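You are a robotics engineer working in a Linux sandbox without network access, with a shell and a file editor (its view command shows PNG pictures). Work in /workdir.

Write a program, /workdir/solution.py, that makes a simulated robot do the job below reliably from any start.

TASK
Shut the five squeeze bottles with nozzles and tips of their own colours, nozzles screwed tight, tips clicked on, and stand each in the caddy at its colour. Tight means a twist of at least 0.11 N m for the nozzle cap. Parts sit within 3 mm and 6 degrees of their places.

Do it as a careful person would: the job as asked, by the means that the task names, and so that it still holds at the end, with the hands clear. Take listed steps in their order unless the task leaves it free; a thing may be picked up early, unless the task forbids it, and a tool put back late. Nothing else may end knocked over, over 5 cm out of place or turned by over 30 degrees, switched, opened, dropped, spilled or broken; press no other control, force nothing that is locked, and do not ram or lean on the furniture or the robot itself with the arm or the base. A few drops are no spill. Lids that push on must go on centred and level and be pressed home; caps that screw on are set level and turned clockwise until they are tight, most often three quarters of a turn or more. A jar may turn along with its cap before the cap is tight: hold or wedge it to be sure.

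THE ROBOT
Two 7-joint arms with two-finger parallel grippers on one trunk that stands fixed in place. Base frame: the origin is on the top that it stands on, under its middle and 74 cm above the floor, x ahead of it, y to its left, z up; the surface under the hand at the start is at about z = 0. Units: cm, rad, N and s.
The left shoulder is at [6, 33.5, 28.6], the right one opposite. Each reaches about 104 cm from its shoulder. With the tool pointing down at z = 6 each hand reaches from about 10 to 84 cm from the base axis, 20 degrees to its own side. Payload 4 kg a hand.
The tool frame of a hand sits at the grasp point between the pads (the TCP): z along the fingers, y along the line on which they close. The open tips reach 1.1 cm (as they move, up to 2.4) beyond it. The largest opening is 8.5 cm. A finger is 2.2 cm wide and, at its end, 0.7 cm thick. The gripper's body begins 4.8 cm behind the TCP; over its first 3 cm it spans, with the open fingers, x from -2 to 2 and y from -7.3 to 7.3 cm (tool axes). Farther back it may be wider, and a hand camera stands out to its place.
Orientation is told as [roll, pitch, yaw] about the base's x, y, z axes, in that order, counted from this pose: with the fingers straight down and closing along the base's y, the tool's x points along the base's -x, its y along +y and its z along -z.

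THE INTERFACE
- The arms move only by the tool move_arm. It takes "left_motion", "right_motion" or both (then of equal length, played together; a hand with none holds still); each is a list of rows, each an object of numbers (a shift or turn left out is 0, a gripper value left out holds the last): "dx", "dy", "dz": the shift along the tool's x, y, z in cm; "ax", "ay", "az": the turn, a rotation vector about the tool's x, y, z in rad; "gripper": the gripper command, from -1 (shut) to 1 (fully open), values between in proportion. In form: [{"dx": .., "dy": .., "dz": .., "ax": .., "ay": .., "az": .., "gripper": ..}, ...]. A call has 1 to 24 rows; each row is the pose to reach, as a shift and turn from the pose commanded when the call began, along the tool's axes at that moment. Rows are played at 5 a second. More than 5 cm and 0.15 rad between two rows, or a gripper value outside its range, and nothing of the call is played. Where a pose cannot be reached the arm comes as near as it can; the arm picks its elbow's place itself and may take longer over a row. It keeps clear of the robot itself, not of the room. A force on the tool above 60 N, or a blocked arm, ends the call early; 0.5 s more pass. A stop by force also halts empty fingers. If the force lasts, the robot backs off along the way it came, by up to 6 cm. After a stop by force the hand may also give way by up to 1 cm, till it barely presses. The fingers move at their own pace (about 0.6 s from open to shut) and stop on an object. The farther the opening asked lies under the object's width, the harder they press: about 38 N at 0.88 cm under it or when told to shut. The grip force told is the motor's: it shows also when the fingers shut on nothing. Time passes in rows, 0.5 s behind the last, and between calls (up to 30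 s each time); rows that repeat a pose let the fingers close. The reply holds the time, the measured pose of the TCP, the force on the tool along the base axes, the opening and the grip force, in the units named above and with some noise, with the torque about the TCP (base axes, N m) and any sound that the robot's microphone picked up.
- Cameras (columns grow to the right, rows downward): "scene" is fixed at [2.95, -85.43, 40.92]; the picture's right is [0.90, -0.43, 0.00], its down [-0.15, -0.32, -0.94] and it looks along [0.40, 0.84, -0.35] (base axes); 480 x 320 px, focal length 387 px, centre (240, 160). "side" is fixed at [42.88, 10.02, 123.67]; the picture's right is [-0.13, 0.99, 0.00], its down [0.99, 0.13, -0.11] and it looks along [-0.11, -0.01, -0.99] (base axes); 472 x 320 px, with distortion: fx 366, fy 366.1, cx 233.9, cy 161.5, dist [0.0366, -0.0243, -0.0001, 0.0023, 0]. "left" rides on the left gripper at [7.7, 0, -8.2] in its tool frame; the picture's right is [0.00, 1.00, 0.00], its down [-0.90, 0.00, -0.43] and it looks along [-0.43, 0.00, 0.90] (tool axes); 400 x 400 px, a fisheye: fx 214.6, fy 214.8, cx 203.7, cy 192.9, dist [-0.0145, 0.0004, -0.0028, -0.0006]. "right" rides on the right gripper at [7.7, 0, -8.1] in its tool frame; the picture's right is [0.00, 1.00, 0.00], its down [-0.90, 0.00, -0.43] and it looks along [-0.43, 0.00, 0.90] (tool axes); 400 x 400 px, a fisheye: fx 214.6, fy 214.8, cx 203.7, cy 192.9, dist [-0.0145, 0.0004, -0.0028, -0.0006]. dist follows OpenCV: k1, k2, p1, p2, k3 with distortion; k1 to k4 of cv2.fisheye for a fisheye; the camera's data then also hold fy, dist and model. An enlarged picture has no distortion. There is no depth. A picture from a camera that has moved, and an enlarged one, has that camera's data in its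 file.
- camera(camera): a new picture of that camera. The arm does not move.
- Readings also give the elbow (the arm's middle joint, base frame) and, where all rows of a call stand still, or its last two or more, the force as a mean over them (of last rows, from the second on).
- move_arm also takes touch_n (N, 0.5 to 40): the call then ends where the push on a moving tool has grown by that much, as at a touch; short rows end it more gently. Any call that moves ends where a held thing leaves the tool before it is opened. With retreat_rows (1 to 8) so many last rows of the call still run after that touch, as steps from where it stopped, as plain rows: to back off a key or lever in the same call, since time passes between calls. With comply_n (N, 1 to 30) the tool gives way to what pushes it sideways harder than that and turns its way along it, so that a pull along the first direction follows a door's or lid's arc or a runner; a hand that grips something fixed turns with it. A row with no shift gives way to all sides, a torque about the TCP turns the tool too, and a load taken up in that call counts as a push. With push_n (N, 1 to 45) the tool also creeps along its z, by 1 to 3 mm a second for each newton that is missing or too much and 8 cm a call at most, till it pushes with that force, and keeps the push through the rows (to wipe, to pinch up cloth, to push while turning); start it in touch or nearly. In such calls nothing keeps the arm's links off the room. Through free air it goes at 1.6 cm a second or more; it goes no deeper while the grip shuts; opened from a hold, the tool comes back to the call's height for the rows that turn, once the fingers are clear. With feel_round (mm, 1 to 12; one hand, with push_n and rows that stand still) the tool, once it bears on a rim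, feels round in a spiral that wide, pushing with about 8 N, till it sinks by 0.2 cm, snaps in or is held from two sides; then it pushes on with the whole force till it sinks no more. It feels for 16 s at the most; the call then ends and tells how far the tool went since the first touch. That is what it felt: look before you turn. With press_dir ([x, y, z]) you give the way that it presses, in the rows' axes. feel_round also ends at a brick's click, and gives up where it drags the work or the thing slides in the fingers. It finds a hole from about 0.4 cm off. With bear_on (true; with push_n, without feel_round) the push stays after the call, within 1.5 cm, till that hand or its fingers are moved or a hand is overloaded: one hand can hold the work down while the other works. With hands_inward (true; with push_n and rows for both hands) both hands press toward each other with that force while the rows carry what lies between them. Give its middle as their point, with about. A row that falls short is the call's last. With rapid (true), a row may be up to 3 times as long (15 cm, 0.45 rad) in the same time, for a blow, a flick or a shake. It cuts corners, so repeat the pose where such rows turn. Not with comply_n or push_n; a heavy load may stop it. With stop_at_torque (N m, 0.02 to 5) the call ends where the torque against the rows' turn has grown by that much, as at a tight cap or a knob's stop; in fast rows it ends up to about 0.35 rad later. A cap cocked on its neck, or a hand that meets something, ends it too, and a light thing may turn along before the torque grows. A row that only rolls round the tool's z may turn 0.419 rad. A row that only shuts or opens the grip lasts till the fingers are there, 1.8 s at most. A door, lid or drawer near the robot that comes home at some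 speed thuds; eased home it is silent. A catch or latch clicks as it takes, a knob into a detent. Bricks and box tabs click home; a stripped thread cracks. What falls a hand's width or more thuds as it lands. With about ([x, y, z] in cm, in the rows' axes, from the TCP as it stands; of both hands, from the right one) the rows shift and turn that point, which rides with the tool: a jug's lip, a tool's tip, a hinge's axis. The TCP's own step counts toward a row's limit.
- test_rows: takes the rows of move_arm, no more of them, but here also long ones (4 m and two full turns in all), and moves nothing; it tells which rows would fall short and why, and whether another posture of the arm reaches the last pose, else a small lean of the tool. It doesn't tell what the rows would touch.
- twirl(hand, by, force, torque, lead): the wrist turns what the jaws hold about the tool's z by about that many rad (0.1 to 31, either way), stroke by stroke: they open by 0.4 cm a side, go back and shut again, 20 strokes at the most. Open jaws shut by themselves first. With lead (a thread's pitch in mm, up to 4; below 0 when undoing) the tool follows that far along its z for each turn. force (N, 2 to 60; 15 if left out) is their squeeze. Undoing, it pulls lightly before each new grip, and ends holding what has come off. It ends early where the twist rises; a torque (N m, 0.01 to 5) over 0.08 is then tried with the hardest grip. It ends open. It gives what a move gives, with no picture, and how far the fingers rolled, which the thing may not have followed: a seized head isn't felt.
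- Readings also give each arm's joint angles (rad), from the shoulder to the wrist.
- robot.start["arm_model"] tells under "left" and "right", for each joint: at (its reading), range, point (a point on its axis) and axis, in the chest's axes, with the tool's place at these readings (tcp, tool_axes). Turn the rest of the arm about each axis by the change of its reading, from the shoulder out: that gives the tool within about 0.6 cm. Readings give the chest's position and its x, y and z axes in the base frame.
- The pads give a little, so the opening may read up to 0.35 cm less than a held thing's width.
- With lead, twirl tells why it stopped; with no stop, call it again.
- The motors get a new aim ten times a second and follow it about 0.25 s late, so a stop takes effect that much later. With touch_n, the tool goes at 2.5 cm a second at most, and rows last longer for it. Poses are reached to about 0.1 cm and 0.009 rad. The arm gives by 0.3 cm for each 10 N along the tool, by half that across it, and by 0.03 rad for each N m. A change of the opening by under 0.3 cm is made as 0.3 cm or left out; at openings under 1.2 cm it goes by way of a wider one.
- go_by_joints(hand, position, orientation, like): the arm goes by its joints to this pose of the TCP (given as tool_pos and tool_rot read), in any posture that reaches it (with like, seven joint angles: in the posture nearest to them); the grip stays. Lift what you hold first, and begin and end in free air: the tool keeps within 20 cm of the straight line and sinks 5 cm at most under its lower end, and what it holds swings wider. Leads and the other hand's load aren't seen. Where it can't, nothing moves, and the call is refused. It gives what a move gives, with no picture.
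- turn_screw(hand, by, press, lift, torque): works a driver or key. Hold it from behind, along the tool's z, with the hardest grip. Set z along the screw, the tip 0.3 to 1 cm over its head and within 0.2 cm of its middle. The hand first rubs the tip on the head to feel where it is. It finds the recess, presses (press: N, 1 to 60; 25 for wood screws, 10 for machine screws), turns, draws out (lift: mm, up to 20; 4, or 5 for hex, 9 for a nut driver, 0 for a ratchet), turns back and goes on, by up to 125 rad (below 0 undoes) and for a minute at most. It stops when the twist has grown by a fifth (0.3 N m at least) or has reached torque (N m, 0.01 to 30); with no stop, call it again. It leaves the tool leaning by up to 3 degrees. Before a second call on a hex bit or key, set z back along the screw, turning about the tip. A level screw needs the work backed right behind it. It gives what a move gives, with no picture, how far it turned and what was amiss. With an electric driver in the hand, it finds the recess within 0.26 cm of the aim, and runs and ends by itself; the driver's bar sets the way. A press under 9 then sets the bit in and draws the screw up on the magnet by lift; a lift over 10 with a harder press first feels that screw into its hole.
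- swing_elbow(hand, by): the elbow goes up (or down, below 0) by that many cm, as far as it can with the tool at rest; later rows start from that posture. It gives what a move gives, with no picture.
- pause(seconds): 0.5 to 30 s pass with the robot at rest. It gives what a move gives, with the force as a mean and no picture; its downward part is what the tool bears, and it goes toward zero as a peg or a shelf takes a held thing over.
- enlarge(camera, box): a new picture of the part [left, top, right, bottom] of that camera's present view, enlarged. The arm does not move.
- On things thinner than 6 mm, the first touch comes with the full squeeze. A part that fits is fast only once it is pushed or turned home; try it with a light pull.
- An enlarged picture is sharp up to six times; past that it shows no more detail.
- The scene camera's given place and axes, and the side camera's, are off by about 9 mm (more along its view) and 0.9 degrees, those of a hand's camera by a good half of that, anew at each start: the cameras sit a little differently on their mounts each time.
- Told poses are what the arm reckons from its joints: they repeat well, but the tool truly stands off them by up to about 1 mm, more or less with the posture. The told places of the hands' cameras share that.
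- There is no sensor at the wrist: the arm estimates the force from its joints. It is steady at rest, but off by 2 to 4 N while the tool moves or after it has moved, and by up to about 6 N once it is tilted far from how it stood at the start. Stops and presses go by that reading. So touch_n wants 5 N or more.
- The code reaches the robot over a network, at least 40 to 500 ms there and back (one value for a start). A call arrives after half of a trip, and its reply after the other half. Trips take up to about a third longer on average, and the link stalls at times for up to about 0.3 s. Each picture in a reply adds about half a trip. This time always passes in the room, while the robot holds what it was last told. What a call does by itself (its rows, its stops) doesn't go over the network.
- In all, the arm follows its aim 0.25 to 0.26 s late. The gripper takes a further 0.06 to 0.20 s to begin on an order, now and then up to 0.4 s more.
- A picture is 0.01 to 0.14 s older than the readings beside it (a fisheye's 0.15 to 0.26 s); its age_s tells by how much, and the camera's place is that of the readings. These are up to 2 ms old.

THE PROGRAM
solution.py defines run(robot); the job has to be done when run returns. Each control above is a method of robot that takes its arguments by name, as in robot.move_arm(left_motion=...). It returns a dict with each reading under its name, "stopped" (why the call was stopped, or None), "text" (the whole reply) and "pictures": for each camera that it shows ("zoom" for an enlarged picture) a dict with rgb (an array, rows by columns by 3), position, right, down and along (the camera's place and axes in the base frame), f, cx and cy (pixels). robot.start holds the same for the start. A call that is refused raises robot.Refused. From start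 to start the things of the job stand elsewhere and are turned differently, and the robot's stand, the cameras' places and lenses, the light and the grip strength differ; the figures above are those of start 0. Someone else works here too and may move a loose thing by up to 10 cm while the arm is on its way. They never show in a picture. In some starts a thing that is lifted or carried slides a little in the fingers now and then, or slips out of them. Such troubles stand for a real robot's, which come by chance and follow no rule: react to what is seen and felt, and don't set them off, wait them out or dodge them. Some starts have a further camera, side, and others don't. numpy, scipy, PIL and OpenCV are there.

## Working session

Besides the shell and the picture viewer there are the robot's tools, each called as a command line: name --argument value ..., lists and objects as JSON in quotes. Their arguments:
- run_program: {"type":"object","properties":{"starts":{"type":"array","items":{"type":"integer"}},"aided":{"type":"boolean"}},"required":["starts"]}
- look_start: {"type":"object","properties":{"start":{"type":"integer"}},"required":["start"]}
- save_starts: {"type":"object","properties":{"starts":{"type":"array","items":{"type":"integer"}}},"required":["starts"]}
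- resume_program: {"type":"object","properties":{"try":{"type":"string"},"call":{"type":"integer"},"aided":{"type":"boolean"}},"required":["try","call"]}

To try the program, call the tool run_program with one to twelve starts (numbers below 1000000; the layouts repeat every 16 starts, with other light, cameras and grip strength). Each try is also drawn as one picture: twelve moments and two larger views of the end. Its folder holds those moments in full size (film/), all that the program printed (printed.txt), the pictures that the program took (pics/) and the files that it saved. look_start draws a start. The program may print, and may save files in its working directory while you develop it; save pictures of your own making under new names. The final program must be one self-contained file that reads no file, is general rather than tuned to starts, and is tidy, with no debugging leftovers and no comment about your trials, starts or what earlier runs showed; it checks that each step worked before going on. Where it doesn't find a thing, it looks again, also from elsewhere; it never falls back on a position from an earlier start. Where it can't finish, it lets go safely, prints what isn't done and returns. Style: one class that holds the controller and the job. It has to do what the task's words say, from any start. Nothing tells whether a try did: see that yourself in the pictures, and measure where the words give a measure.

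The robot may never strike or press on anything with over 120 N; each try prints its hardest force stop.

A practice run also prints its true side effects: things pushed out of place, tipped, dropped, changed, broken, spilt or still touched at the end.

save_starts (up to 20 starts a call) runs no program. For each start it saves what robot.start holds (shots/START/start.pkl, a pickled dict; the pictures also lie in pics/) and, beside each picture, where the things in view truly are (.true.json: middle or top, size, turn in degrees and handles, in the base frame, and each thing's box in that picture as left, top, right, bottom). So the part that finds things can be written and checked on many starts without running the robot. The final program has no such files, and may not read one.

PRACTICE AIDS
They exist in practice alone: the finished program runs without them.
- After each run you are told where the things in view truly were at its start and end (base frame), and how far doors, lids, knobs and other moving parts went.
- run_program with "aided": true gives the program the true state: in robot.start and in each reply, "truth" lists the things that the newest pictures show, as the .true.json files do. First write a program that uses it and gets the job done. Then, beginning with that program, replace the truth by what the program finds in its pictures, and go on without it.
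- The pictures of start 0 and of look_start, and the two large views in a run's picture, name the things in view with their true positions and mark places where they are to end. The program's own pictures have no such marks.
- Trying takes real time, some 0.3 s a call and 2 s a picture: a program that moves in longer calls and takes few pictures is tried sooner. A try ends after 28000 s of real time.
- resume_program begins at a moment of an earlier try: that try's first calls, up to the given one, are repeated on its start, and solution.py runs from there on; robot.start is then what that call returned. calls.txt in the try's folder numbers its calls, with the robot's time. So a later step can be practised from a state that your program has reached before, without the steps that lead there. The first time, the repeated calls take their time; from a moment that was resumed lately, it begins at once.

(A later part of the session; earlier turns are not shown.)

run_program --starts '[2000,2001,2002,2003,2004,2005,2006,2007,2008,2009,2010,2011]'

```text
start 2000: the program ran to its end; ended at 2644 s after 1630 calls; force stops 0; side effects: none; picture: runs/038_start2000/film.png
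truly, at the start (base frame, cm): bottle caddy middle [37.5, 9.9, 2.1], turned -85.0 degrees; squeeze bottle middle [40.8, 45.3, 6.4], turned 97.0 degrees; squeeze bottle middle [19.3, 63.0, 2.1], turned 59.0 degrees; squeeze bottle middle [40.6, 37.6, 6.4], turned 74.0 degrees; squeeze bottle middle [18.9, 24.1, 5.5], turned 79.0 degrees; squeeze bottle middle [29.8, 40.0, 6.4], turned -105.0 degrees; nozzle cap middle [45.6, -21.9, 2.3], turned 100.0 degrees; tip cap middle [42.0, -6.7, 0.6], turned 109.0 degrees; nozzle cap middle [35.1, -41.2, 1.4], turned -33.0 degrees; tip cap middle [46.5, 0.3, 0.7], turned -171.0 degrees; nozzle cap middle [39.8, -15.9, 2.3], turned 134.0 degrees; tip cap middle [25.8, -41.2, 0.7], turned -6.0 degrees; nozzle cap middle [43.5, -38.1, 1.4], turned -82.0 degrees; tip cap middle [56.4, -15.7, 0.7], turned -36.0 degrees; nozzle cap middle [27.9, 4.2, 1.4], turned -110.0 degrees; tip cap middle [56.0, -24.0, 0.7], turned 5.0 degrees
truly, at the end (base frame, cm): bottle caddy middle [37.5, 9.9, 2.1], turned -85.0 degrees; squeeze bottle middle [37.6, 21.2, 6.5], turned -136.0 degrees; squeeze bottle middle [38.1, 15.6, 6.5], turned 156.0 degrees; squeeze bottle middle [38.5, 10.0, 6.5], turned 109.0 degrees; squeeze bottle middle [39.1, 4.5, 6.5], turned -42.0 degrees; squeeze bottle middle [39.5, -1.2, 6.5], turned -76.0 degrees; nozzle cap middle [37.6, 21.2, 12.7], turned 141.0 degrees; tip cap middle [37.6, 21.2, 14.4], turned -114.0 degrees; nozzle cap middle [38.1, 15.6, 12.7], turned -52.0 degrees; tip cap middle [38.1, 15.6, 14.4], turned -53.0 degrees; nozzle cap middle [38.5, 10.0, 12.7], turned -66.0 degrees; tip cap middle [38.5, 10.0, 14.4], turned -94.0 degrees; nozzle cap middle [39.1, 4.5, 12.7], turned -120.0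 degrees; tip cap middle [39.1, 4.5, 14.4], turned -111.0 degrees; nozzle cap middle [39.5, -1.2, 12.7], turned -60.0 degrees; tip cap middle [39.5, -1.2, 14.4], turned -62.0 degrees
teal: the teal tip does not go on
teal: the teal tip does not go on
teal: the teal tip does not go on
all five bottles are shut and stand in the caddy

start 2001: the program ran to its end; ended at 2440 s after 1431 calls; force stops 0; side effects: none; picture: runs/038_start2001/film.png
truly, at the start (base frame, cm): bottle caddy middle [37.1, 7.6, 2.1], turned -95.0 degrees; squeeze bottle middle [40.5, 43.6, 6.4], turned -69.0 degrees; squeeze bottle middle [28.0, 61.5, 2.1], turned 4.0 degrees; squeeze bottle middle [39.3, 35.9, 6.4], turned 101.0 degrees; squeeze bottle middle [26.5, 29.2, 6.4], turned -160.0 degrees; squeeze bottle middle [16.0, 33.3, 5.5], turned -29.0 degrees; nozzle cap middle [33.6, -28.8, 2.3], turned -119.0 degrees; tip cap middle [52.2, -21.9, 0.7], turned -20.0 degrees; nozzle cap middle [51.4, -30.8, 1.4], turned 67.0 degrees; tip cap middle [23.2, -38.7, 0.7], turned -86.0 degrees; nozzle cap middle [41.3, -23.4, 2.3], turned -1.0 degrees; tip cap middle [43.7, -39.2, 0.7], turned -61.0 degrees; nozzle cap middle [20.7, 15.9, 1.4], turned -133.0 degrees; tip cap middle [19.8, -1.0, 0.7], turned 4.0 degrees; nozzle cap middle [29.3, -30.2, 2.3], turned -24.0 degrees; tip cap middle [21.5, -11.8, 0.6], turned -170.0 degrees
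truly, at the end (base frame, cm): bottle caddy middle [37.1, 7.6, 2.1], turned -95.0 degrees; squeeze bottle middle [39.0, 18.7, 6.5], turned 102.0 degrees; squeeze bottle middle [38.6, 13.1, 6.5], turned 175.0 degrees; squeeze bottle middle [38.1, 7.5, 6.5], turned 154.0 degrees; squeeze bottle middle [37.5, 1.9, 6.5], turned -152.0 degrees; squeeze bottle middle [37.2, -3.7, 6.5], turned -35.0 degrees; nozzle cap middle [39.0, 18.7, 12.7], turned -85.0 degrees; tip cap middle [39.0, 18.7, 14.4], turned -51.0 degrees; nozzle cap middle [38.6, 13.1, 12.7], turned -83.0 degrees; tip cap middle [38.6, 13.1, 14.4], turned -85.0 degrees; nozzle cap middle [38.1, 7.5, 12.7], turned -66.0 degrees; tip cap middle [38.1, 7.5, 14.4], turned -62.0 degrees; nozzle cap middle [37.5, 1.9, 12.7], turned -38.0 degrees; tip cap middle [37.5, 1.9, 14.4], turned -37.0 degrees; nozzle cap middle [37.2, -3.7, 12.7], turned -37.0 degrees; tip cap middle [37.2, -3.7, 14.4], turned 92.0 degrees
all five bottles are shut and stand in the caddy

start 2002: the program ran to its end; ended at 2131 s after 1424 calls; force stops 0; side effects: none; picture: runs/038_start2002/film.png
truly, at the start (base frame, cm): bottle caddy middle [35.8, 9.0, 2.1], turned -90.0 degrees; squeeze bottle middle [39.3, 43.5, 6.4], turned -67.0 degrees; squeeze bottle middle [28.4, 60.3, 5.5], turned 160.0 degrees; squeeze bottle middle [37.7, 34.4, 6.4], turned -8.0 degrees; squeeze bottle middle [28.1, 27.5, 6.4], turned 95.0 degrees; squeeze bottle middle [18.1, 32.9, 5.5], turned -102.0 degrees; nozzle cap middle [52.2, -17.1, 1.4], turned -136.0 degrees; tip cap middle [27.8, 11.0, 0.7], turned 30.0 degrees; nozzle cap middle [46.8, -24.9, 2.3], turned -113.0 degrees; tip cap middle [38.7, -44.0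, 0.7], turned -97.0 degrees; nozzle cap middle [37.3, -17.2, 2.3], turned 37.0 degrees; tip cap middle [17.7, -12.5, 0.7], turned 48.0 degrees; nozzle cap middle [43.5, 3.1, 1.4], turned 161.0 degrees; tip cap middle [25.3, -18.2, 1.6], turned 40.0 degrees; nozzle cap middle [47.4, -31.7, 2.3], turned 19.0 degrees; tip cap middle [24.1, -33.8, 1.6], turned 79.0 degrees
truly, at the end (base frame, cm): bottle caddy middle [35.8, 9.0, 2.1], turned -90.0 degrees; squeeze bottle middle [36.9, 20.2, 6.5], turned -148.0 degrees; squeeze bottle middle [36.8, 14.6, 6.5], turned 46.0 degrees; squeeze bottle middle [36.8, 9.0, 6.5], turned 41.0 degrees; squeeze bottle middle [36.8, 3.3, 6.5], turned 103.0 degrees; squeeze bottle middle [36.8, -2.3, 6.5], turned -168.0 degrees; nozzle cap middle [36.9, 20.2, 12.7], turned -39.0 degrees; tip cap middle [36.9, 20.2, 14.4], turned -37.0 degrees; nozzle cap middle [36.8, 14.6, 12.7], turned -66.0 degrees; tip cap middle [36.8, 14.6, 14.4], turned -74.0 degrees; nozzle cap middle [36.8, 9.0, 12.7], turned -48.0 degrees; tip cap middle [36.8, 9.0, 14.4], turned -46.0 degrees; nozzle cap middle [36.8, 3.3, 12.7], turned -36.0 degrees; tip cap middle [36.8, 3.3, 14.4], turned -33.0 degrees; nozzle cap middle [36.8, -2.3, 12.7], turned -52.0 degrees; tip cap middle [36.8, -2.3, 14.4], turned -8.0 degrees
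all five bottles are shut and stand in the caddy

start 2003: the program ran to its end; ended at 2573 s after 1570 calls; force stops 0; side effects: none; picture: runs/038_start2003/film.png
truly, at the start (base frame, cm): bottle caddy middle [33.4, 18.7, 2.1], turned -87.0 degrees; squeeze bottle middle [33.1, 53.8, 6.4], turned -76.0 degrees; squeeze bottle middle [27.9, 70.8, 2.1], turned -5.0 degrees; squeeze bottle middle [27.5, 47.2, 6.4], turned 18.0 degrees; squeeze bottle middle [22.4, 38.8, 6.4], turned 52.0 degrees; squeeze bottle middle [21.2, 49.5, 6.4], turned 173.0 degrees; nozzle cap middle [27.4, -19.5, 2.3], turned 173.0 degrees; tip cap middle [56.8, -10.9, 0.7], turned 29.0 degrees; nozzle cap middle [29.2, -32.2, 1.4], turned 56.0 degrees; tip cap middle [44.4, 0.1, 1.0], turned 24.0 degrees; nozzle cap middle [30.7, -8.7, 2.3], turned -13.0 degrees; tip cap middle [23.8, -9.8, 1.6], turned 70.0 degrees; nozzle cap middle [47.3, -17.3, 1.4], turned -14.0 degrees; tip cap middle [27.0, 3.0, 0.6], turned 90.0 degrees; nozzle cap middle [16.1, -7.0, 1.4], turned 68.0 degrees; tip cap middle [25.2, 5.0, 0.7], turned -162.0 degrees
truly, at the end (base frame, cm): bottle caddy middle [33.4, 18.7, 2.1], turned -87.0 degrees; squeeze bottle middle [33.9, 29.9, 6.5], turned -124.0 degrees; squeeze bottle middle [34.3, 24.2, 6.5], turned 172.0 degrees; squeeze bottle middle [34.4, 18.8, 6.5], turned -116.0 degrees; squeeze bottle middle [34.6, 13.0, 6.5], turned 70.0 degrees; squeeze bottle middle [35.0, 7.5, 6.5], turned -91.0 degrees; nozzle cap middle [33.9, 29.9, 12.7], turned -40.0 degrees; tip cap middle [33.9, 29.9, 14.4], turned -38.0 degrees; nozzle cap middle [34.3, 24.2, 12.7], turned 74.0 degrees; tip cap middle [34.3, 24.2, 14.4], turned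 0.0 degrees; nozzle cap middle [34.4, 18.8, 12.7], turned -23.0 degrees; tip cap middle [34.4, 18.8, 14.4], turned -17.0 degrees; nozzle cap middle [34.6, 13.0, 12.7], turned -60.0 degrees; tip cap middle [34.6, 13.0, 14.4], turned 133.0 degrees; nozzle cap middle [35.0, 7.5, 12.7], turned 110.0 degrees; tip cap middle [35.0, 7.5, 14.4], turned 110.0 degrees
all five bottles are shut and stand in the caddy

start 2004: the program ran to its end; ended at 4648 s after 2575 calls; force stops 0; side effects: none; picture: runs/038_start2004/film.png
truly, at the start (base frame, cm): bottle caddy middle [30.7, 3.8, 2.1], turned 179.0 degrees; squeeze bottle middle [39.3, 35.3, 6.4], turned 29.0 degrees; squeeze bottle middle [26.8, 43.2, 6.4], turned 14.0 degrees; squeeze bottle middle [30.7, 28.5, 6.4], turned 81.0 degrees; squeeze bottle middle [21.4, 13.2, 3.5], turned 124.0 degrees; squeeze bottle middle [18.4, 42.6, 2.1], turned 83.0 degrees; nozzle cap middle [45.1, -30.0, 2.3], turned 162.0 degrees; tip cap middle [42.7, -49.4, 0.7], turned -104.0 degrees; nozzle cap middle [28.5, -17.0, 1.4], turned 0.0 degrees; tip cap middle [12.7, -16.8, 0.7], turned 100.0 degrees; nozzle cap middle [33.7, -32.1, 2.3], turned 64.0 degrees; tip cap middle [35.5, -40.2, 1.6], turned 158.0 degrees; nozzle cap middle [18.9, -6.9, 1.4], turned 26.0 degrees; tip cap middle [13.5, -42.7, 0.7], turned 70.0 degrees; nozzle cap middle [52.0, -31.5, 1.4], turned 90.0 degrees; tip cap middle [50.9, -39.9, 0.6], turned 21.0 degrees
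truly, at the end (base frame, cm): bottle caddy middle [30.7, 3.8, 2.1], turned 179.0 degrees; squeeze bottle middle [27.0, -10.8, 5.5], turned -61.0 degrees; squeeze bottle middle [36.2, 2.6, 6.5], turned 153.0 degrees; squeeze bottle middle [30.6, 2.7, 6.5], turned -136.0 degrees; squeeze bottle middle [25.2, 3.0, 6.5], turned -34.0 degrees; squeeze bottle middle [19.6, 3.1, 6.5], turned -6.0 degrees; nozzle cap middle [27.0, -10.8, 11.7], turned -46.0 degrees; tip cap middle [42.7, -49.4, 0.7], turned -104.0 degrees; nozzle cap middle [36.2, 2.6, 12.7], turned -162.0 degrees; tip cap middle [36.2, 2.6, 14.4], turned -20.0 degrees; nozzle cap middle [30.6, 2.7, 12.7], turned 39.0 degrees; tip cap middle [30.6, 2.7, 14.4], turned 72.0 degrees; nozzle cap middle [25.2, 3.0, 12.7], turned -145.0 degrees; tip cap middle [25.2, 3.0, 14.4], turned -177.0 degrees; nozzle cap middle [19.6, 3.1, 12.7], turned -143.0 degrees; tip cap middle [19.6, 3.1, 14.4], turned -14.0 degrees
pink: the pink tip was not found
yellow: the right hand did not get the yellow tip
pink: the right hand did not get the pink tip
pink: the pink tip was not found
pink: the pink tip was not found
not done: pink

start 2005: the program ran to its end; ended at 4405 s after 2626 calls; force stops 0; side effects: none; picture: runs/038_start2005/film.png
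truly, at the start (base frame, cm): bottle caddy middle [26.6, -5.1, 2.1], turned 5.0 degrees; squeeze bottle middle [33.2, 30.2, 6.4], turned -76.0 degrees; squeeze bottle middle [18.7, 34.3, 6.4], turned 112.0 degrees; squeeze bottle middle [31.9, 22.7, 6.4], turned -101.0 degrees; squeeze bottle middle [30.6, 7.1, 5.5], turned -56.0 degrees; squeeze bottle middle [22.8, 27.0, 6.4], turned -111.0 degrees; nozzle cap middle [28.6, -15.9, 1.4], turned -153.0 degrees; tip cap middle [14.2, -14.2, 0.7], turned 72.0 degrees; nozzle cap middle [41.6, -39.5, 2.3], turned -22.0 degrees; tip cap middle [41.3, -34.0, 1.6], turned 18.0 degrees; nozzle cap middle [28.1, -40.3, 2.3], turned 104.0 degrees; tip cap middle [18.7, -43.9, 1.6], turned 90.0 degrees; nozzle cap middle [36.2, -30.8, 2.3], turned -36.0 degrees; tip cap middle [19.6, -33.7, 1.6], turned 96.0 degrees; nozzle cap middle [38.8, -52.6, 1.4], turned -160.0 degrees; tip cap middle [26.6, -45.5, 1.6], turned -23.0 degrees
truly, at the end (base frame, cm): bottle caddy middle [26.6, -5.1, 2.1], turned 5.0 degrees; squeeze bottle middle [15.3, -5.0, 6.5], turned 67.0 degrees; squeeze bottle middle [20.9, -4.6, 6.5], turned 114.0 degrees; squeeze bottle middle [26.5, -4.1, 6.5], turned -139.0 degrees; squeeze bottle middle [32.1, -3.6, 6.5], turned 57.0 degrees; squeeze bottle middle [24.0, -13.0, 5.5], turned -114.0 degrees; nozzle cap middle [15.3, -5.0, 12.7], turned -106.0 degrees; tip cap middle [15.3, -5.0, 14.4], turned 32.0 degrees; nozzle cap middle [20.9, -4.6, 12.7], turned -56.0 degrees; tip cap middle [20.9, -4.6, 14.4], turned -52.0 degrees; nozzle cap middle [26.5, -4.1, 12.7], turned 98.0 degrees; tip cap middle [26.5, -4.1, 14.4], turned -75.0 degrees; nozzle cap middle [32.1, -3.6, 12.7], turned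 38.0 degrees; tip cap middle [32.1, -3.6, 14.4], turned 5.0 degrees; nozzle cap middle [24.0, -13.0, 11.7], turned -33.0 degrees; tip cap middle [25.0, 43.5, 0.6], turned 24.0 degrees
purple: the purple bottle slipped out of the right hand
purple: the place was not free
purple: the right hand falls short
purple: the right arm finds no way
purple: the right arm finds no way
purple: the right arm finds no way
purple: the right arm finds no way
purple: the right arm finds no way
purple: the right arm finds no way
purple: the right arm finds no way
purple: the right arm finds no way
purple: the right arm finds no way
purple: the right arm finds no way
purple: the right hand falls short
purple: the right arm finds no way
purple: the right arm finds no way
purple: the right arm finds no way
purple: the right arm finds no way
purple: the right arm finds no way
purple: the right arm finds no way
purple: the right arm finds no way
purple: the right arm finds no way
purple: there is no place to put it down
purple: there is no place to put it down
purple: there is no place to put it down
purple: there is no place to put it down
purple: the purple tip slipped out of the right hand
purple: the purple tip was not found
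not done: purple

start 2006: the program ran to its end; ended at 2482 s after 1679 calls; force stops 0; side effects: none; picture: runs/038_start2006/film.png
truly, at the start (base frame, cm): bottle caddy middle [32.6, 12.1, 2.1], turned -15.0 degrees; squeeze bottle middle [40.4, 45.6, 6.4], turned -68.0 degrees; squeeze bottle middle [34.7, 60.8, 5.5], turned 11.0 degrees; squeeze bottle middle [40.6, 37.0, 6.4], turned -83.0 degrees; squeeze bottle middle [23.7, 25.2, 5.5], turned 90.0 degrees; squeeze bottle middle [28.6, 39.7, 6.4], turned 32.0 degrees; nozzle cap middle [33.1, -39.9, 1.4], turned -137.0 degrees; tip cap middle [19.6, -13.6, 0.6], turned 170.0 degrees; nozzle cap middle [43.7, -23.4, 2.3], turned 161.0 degrees; tip cap middle [40.6, -6.3, 0.7], turned -174.0 degrees; nozzle cap middle [33.4, -27.8, 2.3], turned 17.0 degrees; tip cap middle [57.8, -19.1, 0.7], turned -57.0 degrees; nozzle cap middle [22.4, -16.7, 2.3], turned -157.0 degrees; tip cap middle [41.9, -35.6, 1.6], turned -37.0 degrees; nozzle cap middle [26.5, 0.8, 1.4], turned 154.0 degrees; tip cap middle [32.9, -15.6, 1.6], turned 61.0 degrees
truly, at the end (base frame, cm): bottle caddy middle [32.6, 12.1, 2.1], turned -15.0 degrees; squeeze bottle middle [22.1, 16.0, 6.5], turned -157.0 degrees; squeeze bottle middle [27.5, 14.5, 6.5], turned -166.0 degrees; squeeze bottle middle [33.0, 13.1, 6.5], turned -69.0 degrees; squeeze bottle middle [38.4, 11.7, 6.5], turned 128.0 degrees; squeeze bottle middle [43.7, 10.3, 6.5], turned -2.0 degrees; nozzle cap middle [22.1, 16.0, 12.7], turned 23.0 degrees; tip cap middle [22.1, 16.0, 14.4], turned -107.0 degrees; nozzle cap middle [27.5, 14.5, 12.7], turned -111.0 degrees; tip cap middle [27.5, 14.5, 14.4], turned -118.0 degrees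; nozzle cap middle [33.0, 13.1, 12.7], turned 45.0 degrees; tip cap middle [33.0, 13.1, 14.4], turned 30.0 degrees; nozzle cap middle [38.4, 11.7, 12.7], turned 6.0 degrees; tip cap middle [38.4, 11.7, 14.4], turned 17.0 degrees; nozzle cap middle [43.7, 10.3, 12.7], turned 14.0 degrees; tip cap middle [43.7, 10.3, 14.4], turned 47.0 degrees
teal: the right hand did not get the teal nozzle
orange: the orange bottle slipped out of the left hand
yellow: the yellow bottle slipped out of the right hand
all five bottles are shut and stand in the caddy

start 2007: the program ran to its end; ended at 2033 s after 1367 calls; force stops 0; side effects: none; picture: runs/038_start2007/film.png
truly, at the start (base frame, cm): bottle caddy middle [38.3, -1.8, 2.1], turned 109.0 degrees; squeeze bottle middle [38.7, 36.0, 6.4], turned -72.0 degrees; squeeze bottle middle [14.0, 39.7, 2.1], turned 86.0 degrees; squeeze bottle middle [38.4, 27.4, 6.4], turned -87.0 degrees; squeeze bottle middle [14.3, 2.7, 5.5], turned -23.0 degrees; squeeze bottle middle [28.6, 32.0, 6.4], turned -107.0 degrees; nozzle cap middle [26.2, -48.6, 1.4], turned 102.0 degrees; tip cap middle [41.6, -28.6, 1.5], turned 153.0 degrees; nozzle cap middle [49.7, -41.4, 1.4], turned -73.0 degrees; tip cap middle [37.9, -44.3, 1.5], turned 128.0 degrees; nozzle cap middle [34.3, -32.0, 2.3], turned 108.0 degrees; tip cap middle [50.6, -26.1, 0.6], turned 25.0 degrees; nozzle cap middle [33.6, -40.2, 2.3], turned 159.0 degrees; tip cap middle [17.2, -38.4, 0.7], turned -72.0 degrees; nozzle cap middle [20.8, -43.4, 1.4], turned -120.0 degrees; tip cap middle [30.6, -30.8, 1.5], turned 15.0 degrees
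truly, at the end (base frame, cm): bottle caddy middle [38.3, -1.8, 2.1], turned 109.0 degrees; squeeze bottle middle [40.9, -12.7, 6.5], turned 14.0 degrees; squeeze bottle middle [39.1, -7.5, 6.5], turned 129.0 degrees; squeeze bottle middle [37.3, -2.2, 6.5], turned -155.0 degrees; squeeze bottle middle [35.6, 3.2, 6.5], turned -106.0 degrees; squeeze bottle middle [33.7, 8.4, 6.5], turned -125.0 degrees; nozzle cap middle [40.9, -12.7, 12.7], turned -39.0 degrees; tip cap middle [40.9, -12.7, 14.4], turned -12.0 degrees; nozzle cap middle [39.1, -7.5, 12.7], turned -38.0 degrees; tip cap middle [39.1, -7.5, 14.4], turned -13.0 degrees; nozzle cap middle [37.3, -2.2, 12.7], turned -11.0 degrees; tip cap middle [37.3, -2.2, 14.4], turned 119.0 degrees; nozzle cap middle [35.6, 3.2, 12.7], turned -124.0 degrees; tip cap middle [35.6, 3.2, 14.4], turned -112.0 degrees; nozzle cap middle [33.7, 8.4, 12.7], turned -92.0 degrees; tip cap middle [33.7, 8.4, 14.4], turned 108.0 degrees
all five bottles are shut and stand in the caddy

start 2008: the program ran to its end; ended at 2164 s after 1427 calls; force stops 0; side effects: none; picture: runs/038_start2008/film.png
truly, at the start (base frame, cm): bottle caddy middle [37.7, -11.1, 2.1], turned 89.0 degrees; squeeze bottle middle [39.8, 24.3, 6.4], turned -70.0 degrees; squeeze bottle middle [14.4, 28.5, 5.5], turned 172.0 degrees; squeeze bottle middle [40.2, 17.1, 6.4], turned 31.0 degrees; squeeze bottle middle [33.8, 13.9, 6.4], turned 84.0 degrees; squeeze bottle middle [27.0, 18.8, 6.4], turned 172.0 degrees; nozzle cap middle [52.4, -38.6, 1.4], turned 82.0 degrees; tip cap middle [16.3, -49.9, 0.7], turned 54.0 degrees; nozzle cap middle [21.4, -37.4, 1.4], turned 51.0 degrees; tip cap middle [37.8,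 -65.7, 0.7], turned -146.0 degrees; nozzle cap middle [34.9, -45.9, 2.3], turned 61.0 degrees; tip cap middle [30.0, -25.2, 0.7], turned -147.0 degrees; nozzle cap middle [42.3, -42.8, 2.3], turned -176.0 degrees; tip cap middle [47.6, -23.4, 0.7], turned -27.0 degrees; nozzle cap middle [28.7, -63.4, 1.1], turned 98.0 degrees; tip cap middle [26.4, -49.9, 1.6], turned -22.0 degrees
truly, at the end (base frame, cm): bottle caddy middle [37.7, -11.1, 2.1], turned 89.0 degrees; squeeze bottle middle [36.3, -22.2, 6.5], turned -155.0 degrees; squeeze bottle middle [36.5, -16.7, 6.5], turned 90.0 degrees; squeeze bottle middle [36.6, -11.0, 6.5], turned -65.0 degrees; squeeze bottle middle [36.7, -5.5, 6.5], turned 89.0 degrees; squeeze bottle middle [36.8, 0.1, 6.5], turned 143.0 degrees; nozzle cap middle [36.3, -22.2, 12.7], turned -56.0 degrees; tip cap middle [36.3, -22.2, 14.4], turned -62.0 degrees; nozzle cap middle [36.5, -16.7, 12.7], turned -142.0 degrees; tip cap middle [36.5, -16.7, 14.4], turned -141.0 degrees; nozzle cap middle [36.6, -11.0, 12.7], turned -170.0 degrees; tip cap middle [36.6, -11.0, 14.4], turned 75.0 degrees; nozzle cap middle [36.7, -5.5, 12.7], turned -36.0 degrees; tip cap middle [36.7, -5.5, 14.4], turned -38.0 degrees; nozzle cap middle [36.8, 0.1, 12.7], turned 166.0 degrees; tip cap middle [36.8, 0.1, 14.4], turned -87.0 degrees
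orange: the right hand did not get the orange tip
all five bottles are shut and stand in the caddy

start 2009: the program ran to its end; ended at 2443 s after 1450 calls; force stops 0; side effects: none; picture: runs/038_start2009/film.png
truly, at the start (base frame, cm): bottle caddy middle [30.8, 14.0, 2.1], turned -90.0 degrees; squeeze bottle middle [33.1, 49.4, 6.4], turned -144.0 degrees; squeeze bottle middle [3.3, 42.5, 5.5], turned 46.0 degrees; squeeze bottle middle [32.1, 42.9, 6.4], turned 178.0 degrees; squeeze bottle middle [21.5, 24.2, 5.5], turned 13.0 degrees; squeeze bottle middle [24.8, 45.0, 6.4], turned -105.0 degrees; nozzle cap middle [42.3, 1.4, 1.4], turned -7.0 degrees; tip cap middle [38.0, -1.7, 0.6], turned 45.0 degrees; nozzle cap middle [40.8, -24.6, 2.3], turned -123.0 degrees; tip cap middle [37.8, -11.3, 1.6], turned 174.0 degrees; nozzle cap middle [27.4, -17.7, 2.3], turned 72.0 degrees; tip cap middle [58.8, -9.0, 0.7], turned -92.0 degrees; nozzle cap middle [35.9, -26.4, 2.3], turned 29.0 degrees; tip cap middle [38.8, -36.2, 0.7], turned -34.0 degrees; nozzle cap middle [16.0, 1.2, 1.4], turned -48.0 degrees; tip cap middle [38.6, 7.9, 0.7], turned 167.0 degrees
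truly, at the end (base frame, cm): bottle caddy middle [30.8, 14.0, 2.1], turned -90.0 degrees; squeeze bottle middle [31.7, 25.1, 6.5], turned -95.0 degrees; squeeze bottle middle [31.8, 19.6, 6.5], turned -104.0 degrees; squeeze bottle middle [31.7, 14.0, 6.5], turned -120.0 degrees; squeeze bottle middle [31.7, 8.5, 6.5], turned -5.0 degrees; squeeze bottle middle [31.8, 2.8, 6.5], turned -50.0 degrees; nozzle cap middle [31.7, 25.1, 12.7], turned -62.0 degrees; tip cap middle [31.7, 25.1, 14.4], turned 130.0 degrees; nozzle cap middle [31.8, 19.6, 12.7], turned 151.0 degrees; tip cap middle [31.8, 19.6, 14.4], turned 161.0 degrees; nozzle cap middle [31.7, 14.0, 12.7], turned -81.0 degrees; tip cap middle [31.7, 14.0, 14.4], turned -65.0 degrees; nozzle cap middle [31.7, 8.5, 12.7], turned -77.0 degrees; tip cap middle [31.7, 8.5, 14.4], turned -65.0 degrees; nozzle cap middle [31.8, 2.8, 12.7], turned 122.0 degrees; tip cap middle [31.8, 2.8, 14.4], turned 116.0 degrees
all five bottles are shut and stand in the caddy

start 2010: the program ran to its end; ended at 2495 s after 1435 calls; force stops 0; side effects: none; picture: runs/038_start2010/film.png
truly, at the start (base frame, cm): bottle caddy middle [37.6, 14.5, 2.1], turned 82.0 degrees; squeeze bottle middle [36.6, 47.4, 6.4], turned 19.0 degrees; squeeze bottle middle [29.8, 66.5, 2.1], turned -3.0 degrees; squeeze bottle middle [36.2, 40.1, 6.4], turned 1.0 degrees; squeeze bottle middle [25.0, 32.8, 6.4], turned -142.0 degrees; squeeze bottle middle [23.0, 43.6, 6.4], turned -160.0 degrees; nozzle cap middle [27.5, -34.1, 1.4], turned -86.0 degrees; tip cap middle [55.8, -10.1, 0.7], turned 162.0 degrees; nozzle cap middle [28.4, -16.4, 2.3], turned 171.0 degrees; tip cap middle [34.9, -4.4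, 1.6], turned 104.0 degrees; nozzle cap middle [35.2, -20.7, 2.3], turned 154.0 degrees; tip cap middle [42.5, -6.7, 1.6], turned 111.0 degrees; nozzle cap middle [36.7, -28.9, 2.3], turned -135.0 degrees; tip cap middle [17.6, -10.4, 0.7], turned -61.0 degrees; nozzle cap middle [47.9, -16.4, 2.3], turned 48.0 degrees; tip cap middle [17.8, 7.3, 0.7], turned 67.0 degrees
truly, at the end (base frame, cm): bottle caddy middle [37.6, 14.5, 2.1], turned 82.0 degrees; squeeze bottle middle [35.0, 3.6, 6.5], turned -113.0 degrees; squeeze bottle middle [35.8, 9.1, 6.5], turned 39.0 degrees; squeeze bottle middle [36.6, 14.7, 6.5], turned -105.0 degrees; squeeze bottle middle [37.4, 20.2, 6.5], turned -143.0 degrees; squeeze bottle middle [38.2, 25.7, 6.5], turned 141.0 degrees; nozzle cap middle [35.0, 3.6, 12.7], turned 15.0 degrees; tip cap middle [35.0, 3.6, 14.4], turned 14.0 degrees; nozzle cap middle [35.8, 9.1, 12.7], turned -68.0 degrees; tip cap middle [35.8, 9.1, 14.4], turned -103.0 degrees; nozzle cap middle [36.6, 14.7, 12.7], turned -60.0 degrees; tip cap middle [36.6, 14.7, 14.4], turned -119.0 degrees; nozzle cap middle [37.4, 20.2, 12.7], turned -60.0 degrees; tip cap middle [37.4, 20.2, 14.4], turned -80.0 degrees; nozzle cap middle [38.2, 25.7, 12.7], turned -166.0 degrees; tip cap middle [38.2, 25.7, 14.4], turned -158.0 degrees
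orange: the right hand did not get the orange tip
all five bottles are shut and stand in the caddy

start 2011: the program ran to its end; ended at 4035 s after 2636 calls; force stops 0; side effects: none; picture: runs/038_start2011/film.png
truly, at the start (base frame, cm): bottle caddy middle [32.8, 11.4, 2.1], turned -31.0 degrees; squeeze bottle middle [33.8, 43.0, 6.4], turned -52.0 degrees; squeeze bottle middle [28.5, 61.6, 2.1], turned 1.0 degrees; squeeze bottle middle [39.8, 35.7, 6.4], turned -85.0 degrees; squeeze bottle middle [17.3, 33.0, 2.1], turned -88.0 degrees; squeeze bottle middle [15.2, 41.1, 2.1], turned 92.0 degrees; nozzle cap middle [32.4, -40.8, 1.4], turned -102.0 degrees; tip cap middle [35.1, -2.1, 0.7], turned 174.0 degrees; nozzle cap middle [42.6, -13.0, 2.3], turned -5.0 degrees; tip cap middle [16.9, -10.6, 0.7], turned -42.0 degrees; nozzle cap middle [33.8, -17.3, 2.3], turned 0.0 degrees; tip cap middle [13.6, -1.4, 0.7], turned -77.0 degrees; nozzle cap middle [47.4, -24.6, 2.3], turned 91.0 degrees; tip cap middle [56.8, -37.4, 0.7], turned -39.0 degrees; nozzle cap middle [21.2, -4.5, 1.4], turned -154.0 degrees; tip cap middle [46.5, -4.2, 0.7], turned -128.0 degrees
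truly, at the end (base frame, cm): bottle caddy middle [32.8, 11.4, 2.1], turned -31.0 degrees; squeeze bottle middle [28.9, -4.0, 5.5], turned -95.0 degrees; squeeze bottle middle [17.0, -10.0, 5.5], turned 52.0 degrees; squeeze bottle middle [44.6, 32.5, 3.0], turned 5.0 degrees; squeeze bottle middle [38.1, 9.4, 6.5], turned -36.0 degrees; squeeze bottle middle [43.0, 6.5, 6.5], turned -149.0 degrees; nozzle cap middle [28.9, -4.0, 11.7], turned 14.0 degrees; tip cap middle [28.9, -4.0, 13.4], turned 10.0 degrees; nozzle cap middle [17.0, -10.0, 11.7], turned 148.0 degrees; tip cap middle [17.0, -10.0, 13.4], turned 118.0 degrees; nozzle cap middle [33.8, -16.9, 2.3], turned 91.0 degrees; tip cap middle [13.6, -1.4, 0.7], turned -77.0 degrees; nozzle cap middle [38.1, 9.4, 12.7], turned -45.0 degrees; tip cap middle [38.1, 9.4, 14.4], turned -95.0 degrees; nozzle cap middle [43.0, 6.5, 12.7], turned -1.0 degrees; tip cap middle [43.0, 6.5, 14.4], turned -5.0 degrees
orange: the orange nozzle was not found
orange: the orange bottle slipped out of the left hand
pink: the pink hole is not where it was
pink: the caddy was not found
pink: the pink hole is not where it was
pink: the caddy was not found
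pink: the pink hole is not where it was
pink: the caddy was not found
pink: the pink hole is not where it was
pink: the caddy was not found
teal: the right hand did not get the teal nozzle
teal: the caddy was not found
yellow: the yellow hole is not where it was
yellow: the caddy was not found
yellow: the yellow hole is not where it was
yellow: the caddy was not found
yellow: the yellow hole is not where it was
yellow: the caddy was not found
yellow: the yellow hole is not where it was
yellow: the caddy was not found
stopped: the caddy was not found
not done: pink, yellow, orange
```

```bash
cd /workdir; ls runs/038_start2004; ls runs/038_start2004/pics | wc -l; ls runs/038_start2004/pics | head -8; head -c 1200 runs/038_start2004/calls.txt; echo; cat runs/038_start2004/pics/$(ls runs/038_start2004/pics | grep json | sed -n 6p)
```

```text
calls.txt
film
film.png
pics
printed.txt
solution.py
1762
000_left.json
000_left.png
000_right.json
000_right.png
000_scene.json
000_scene.png
000_side.json
000_side.png
1 1.2 s move_arm
2 4.7 s go_by_joints
3 5.9 s move_arm
4 8.6 s go_by_joints
5 9.8 s move_arm
6 11.2 s pause
7 11.7 s enlarge
8 12.4 s enlarge
9 13.0 s enlarge
10 13.6 s enlarge
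11 17.0 s go_by_joints
12 18.2 s move_arm
13 19.7 s pause
14 20.2 s enlarge
15 20.8 s enlarge
16 21.5 s enlarge
17 22.2 s enlarge
18 25.5 s go_by_joints
19 26.9 s move_arm
20 28.4 s pause
21 28.9 s enlarge
22 29.6 s enlarge
23 30.2 s enlarge
24 31.0 s enlarge
25 34.1 s go_by_joints
26 35.3 s move_arm
27 36.8 s pause
28 37.2 s enlarge
29 37.8 s enlarge
30 38.5 s enlarge
31 39.1 s enlarge
32 42.4 s go_by_joints
33 45.2 s go_by_joints
34 46.4 s move_arm
35 47.9 s pause
36 48.4 s enlarge
37 49.0 s enlarge
38 49.8 s enlarge
39 50.4 s enlarge
40 60.6 s go_by_joints
41 61.8 s move_arm
42 63.2 s pause
43 63.6 s enlarge
44 64.3 s enlarge
45 65.0 s enlarge
46 65.6 s enlarge
47 74.8 s go_by_joints
48 75.9 s move_arm
49 77.3 s pause
50 77.8 s enlarge
51 78.4 s enlarge
52 79.1 s enlarge
53 80.0 s enlarge
54 81.6 s move_arm
55 83.8 s go_by_joints
56 85.0 s move_arm
57 86.5 s pause
58 86.9 s enlarge
59 87.6 s enlarge
60 88.2 s enlarge
61 88.9 s enlarge
62 92.7 s go_by_joints
63 93.8 s move_arm
64 95.2 s pause
65 95.6 s enl
{"position": [31.4, -12.06, 42.54], "right": [-0.0016, 1.0, -0.0004], "down": [0.8837, 0.0016, 0.468], "along": [0.468, 0.0004, -0.8837], "f": 451.7, "cx": 396.7, "cy": 2.0, "age_s": 0.203}
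```

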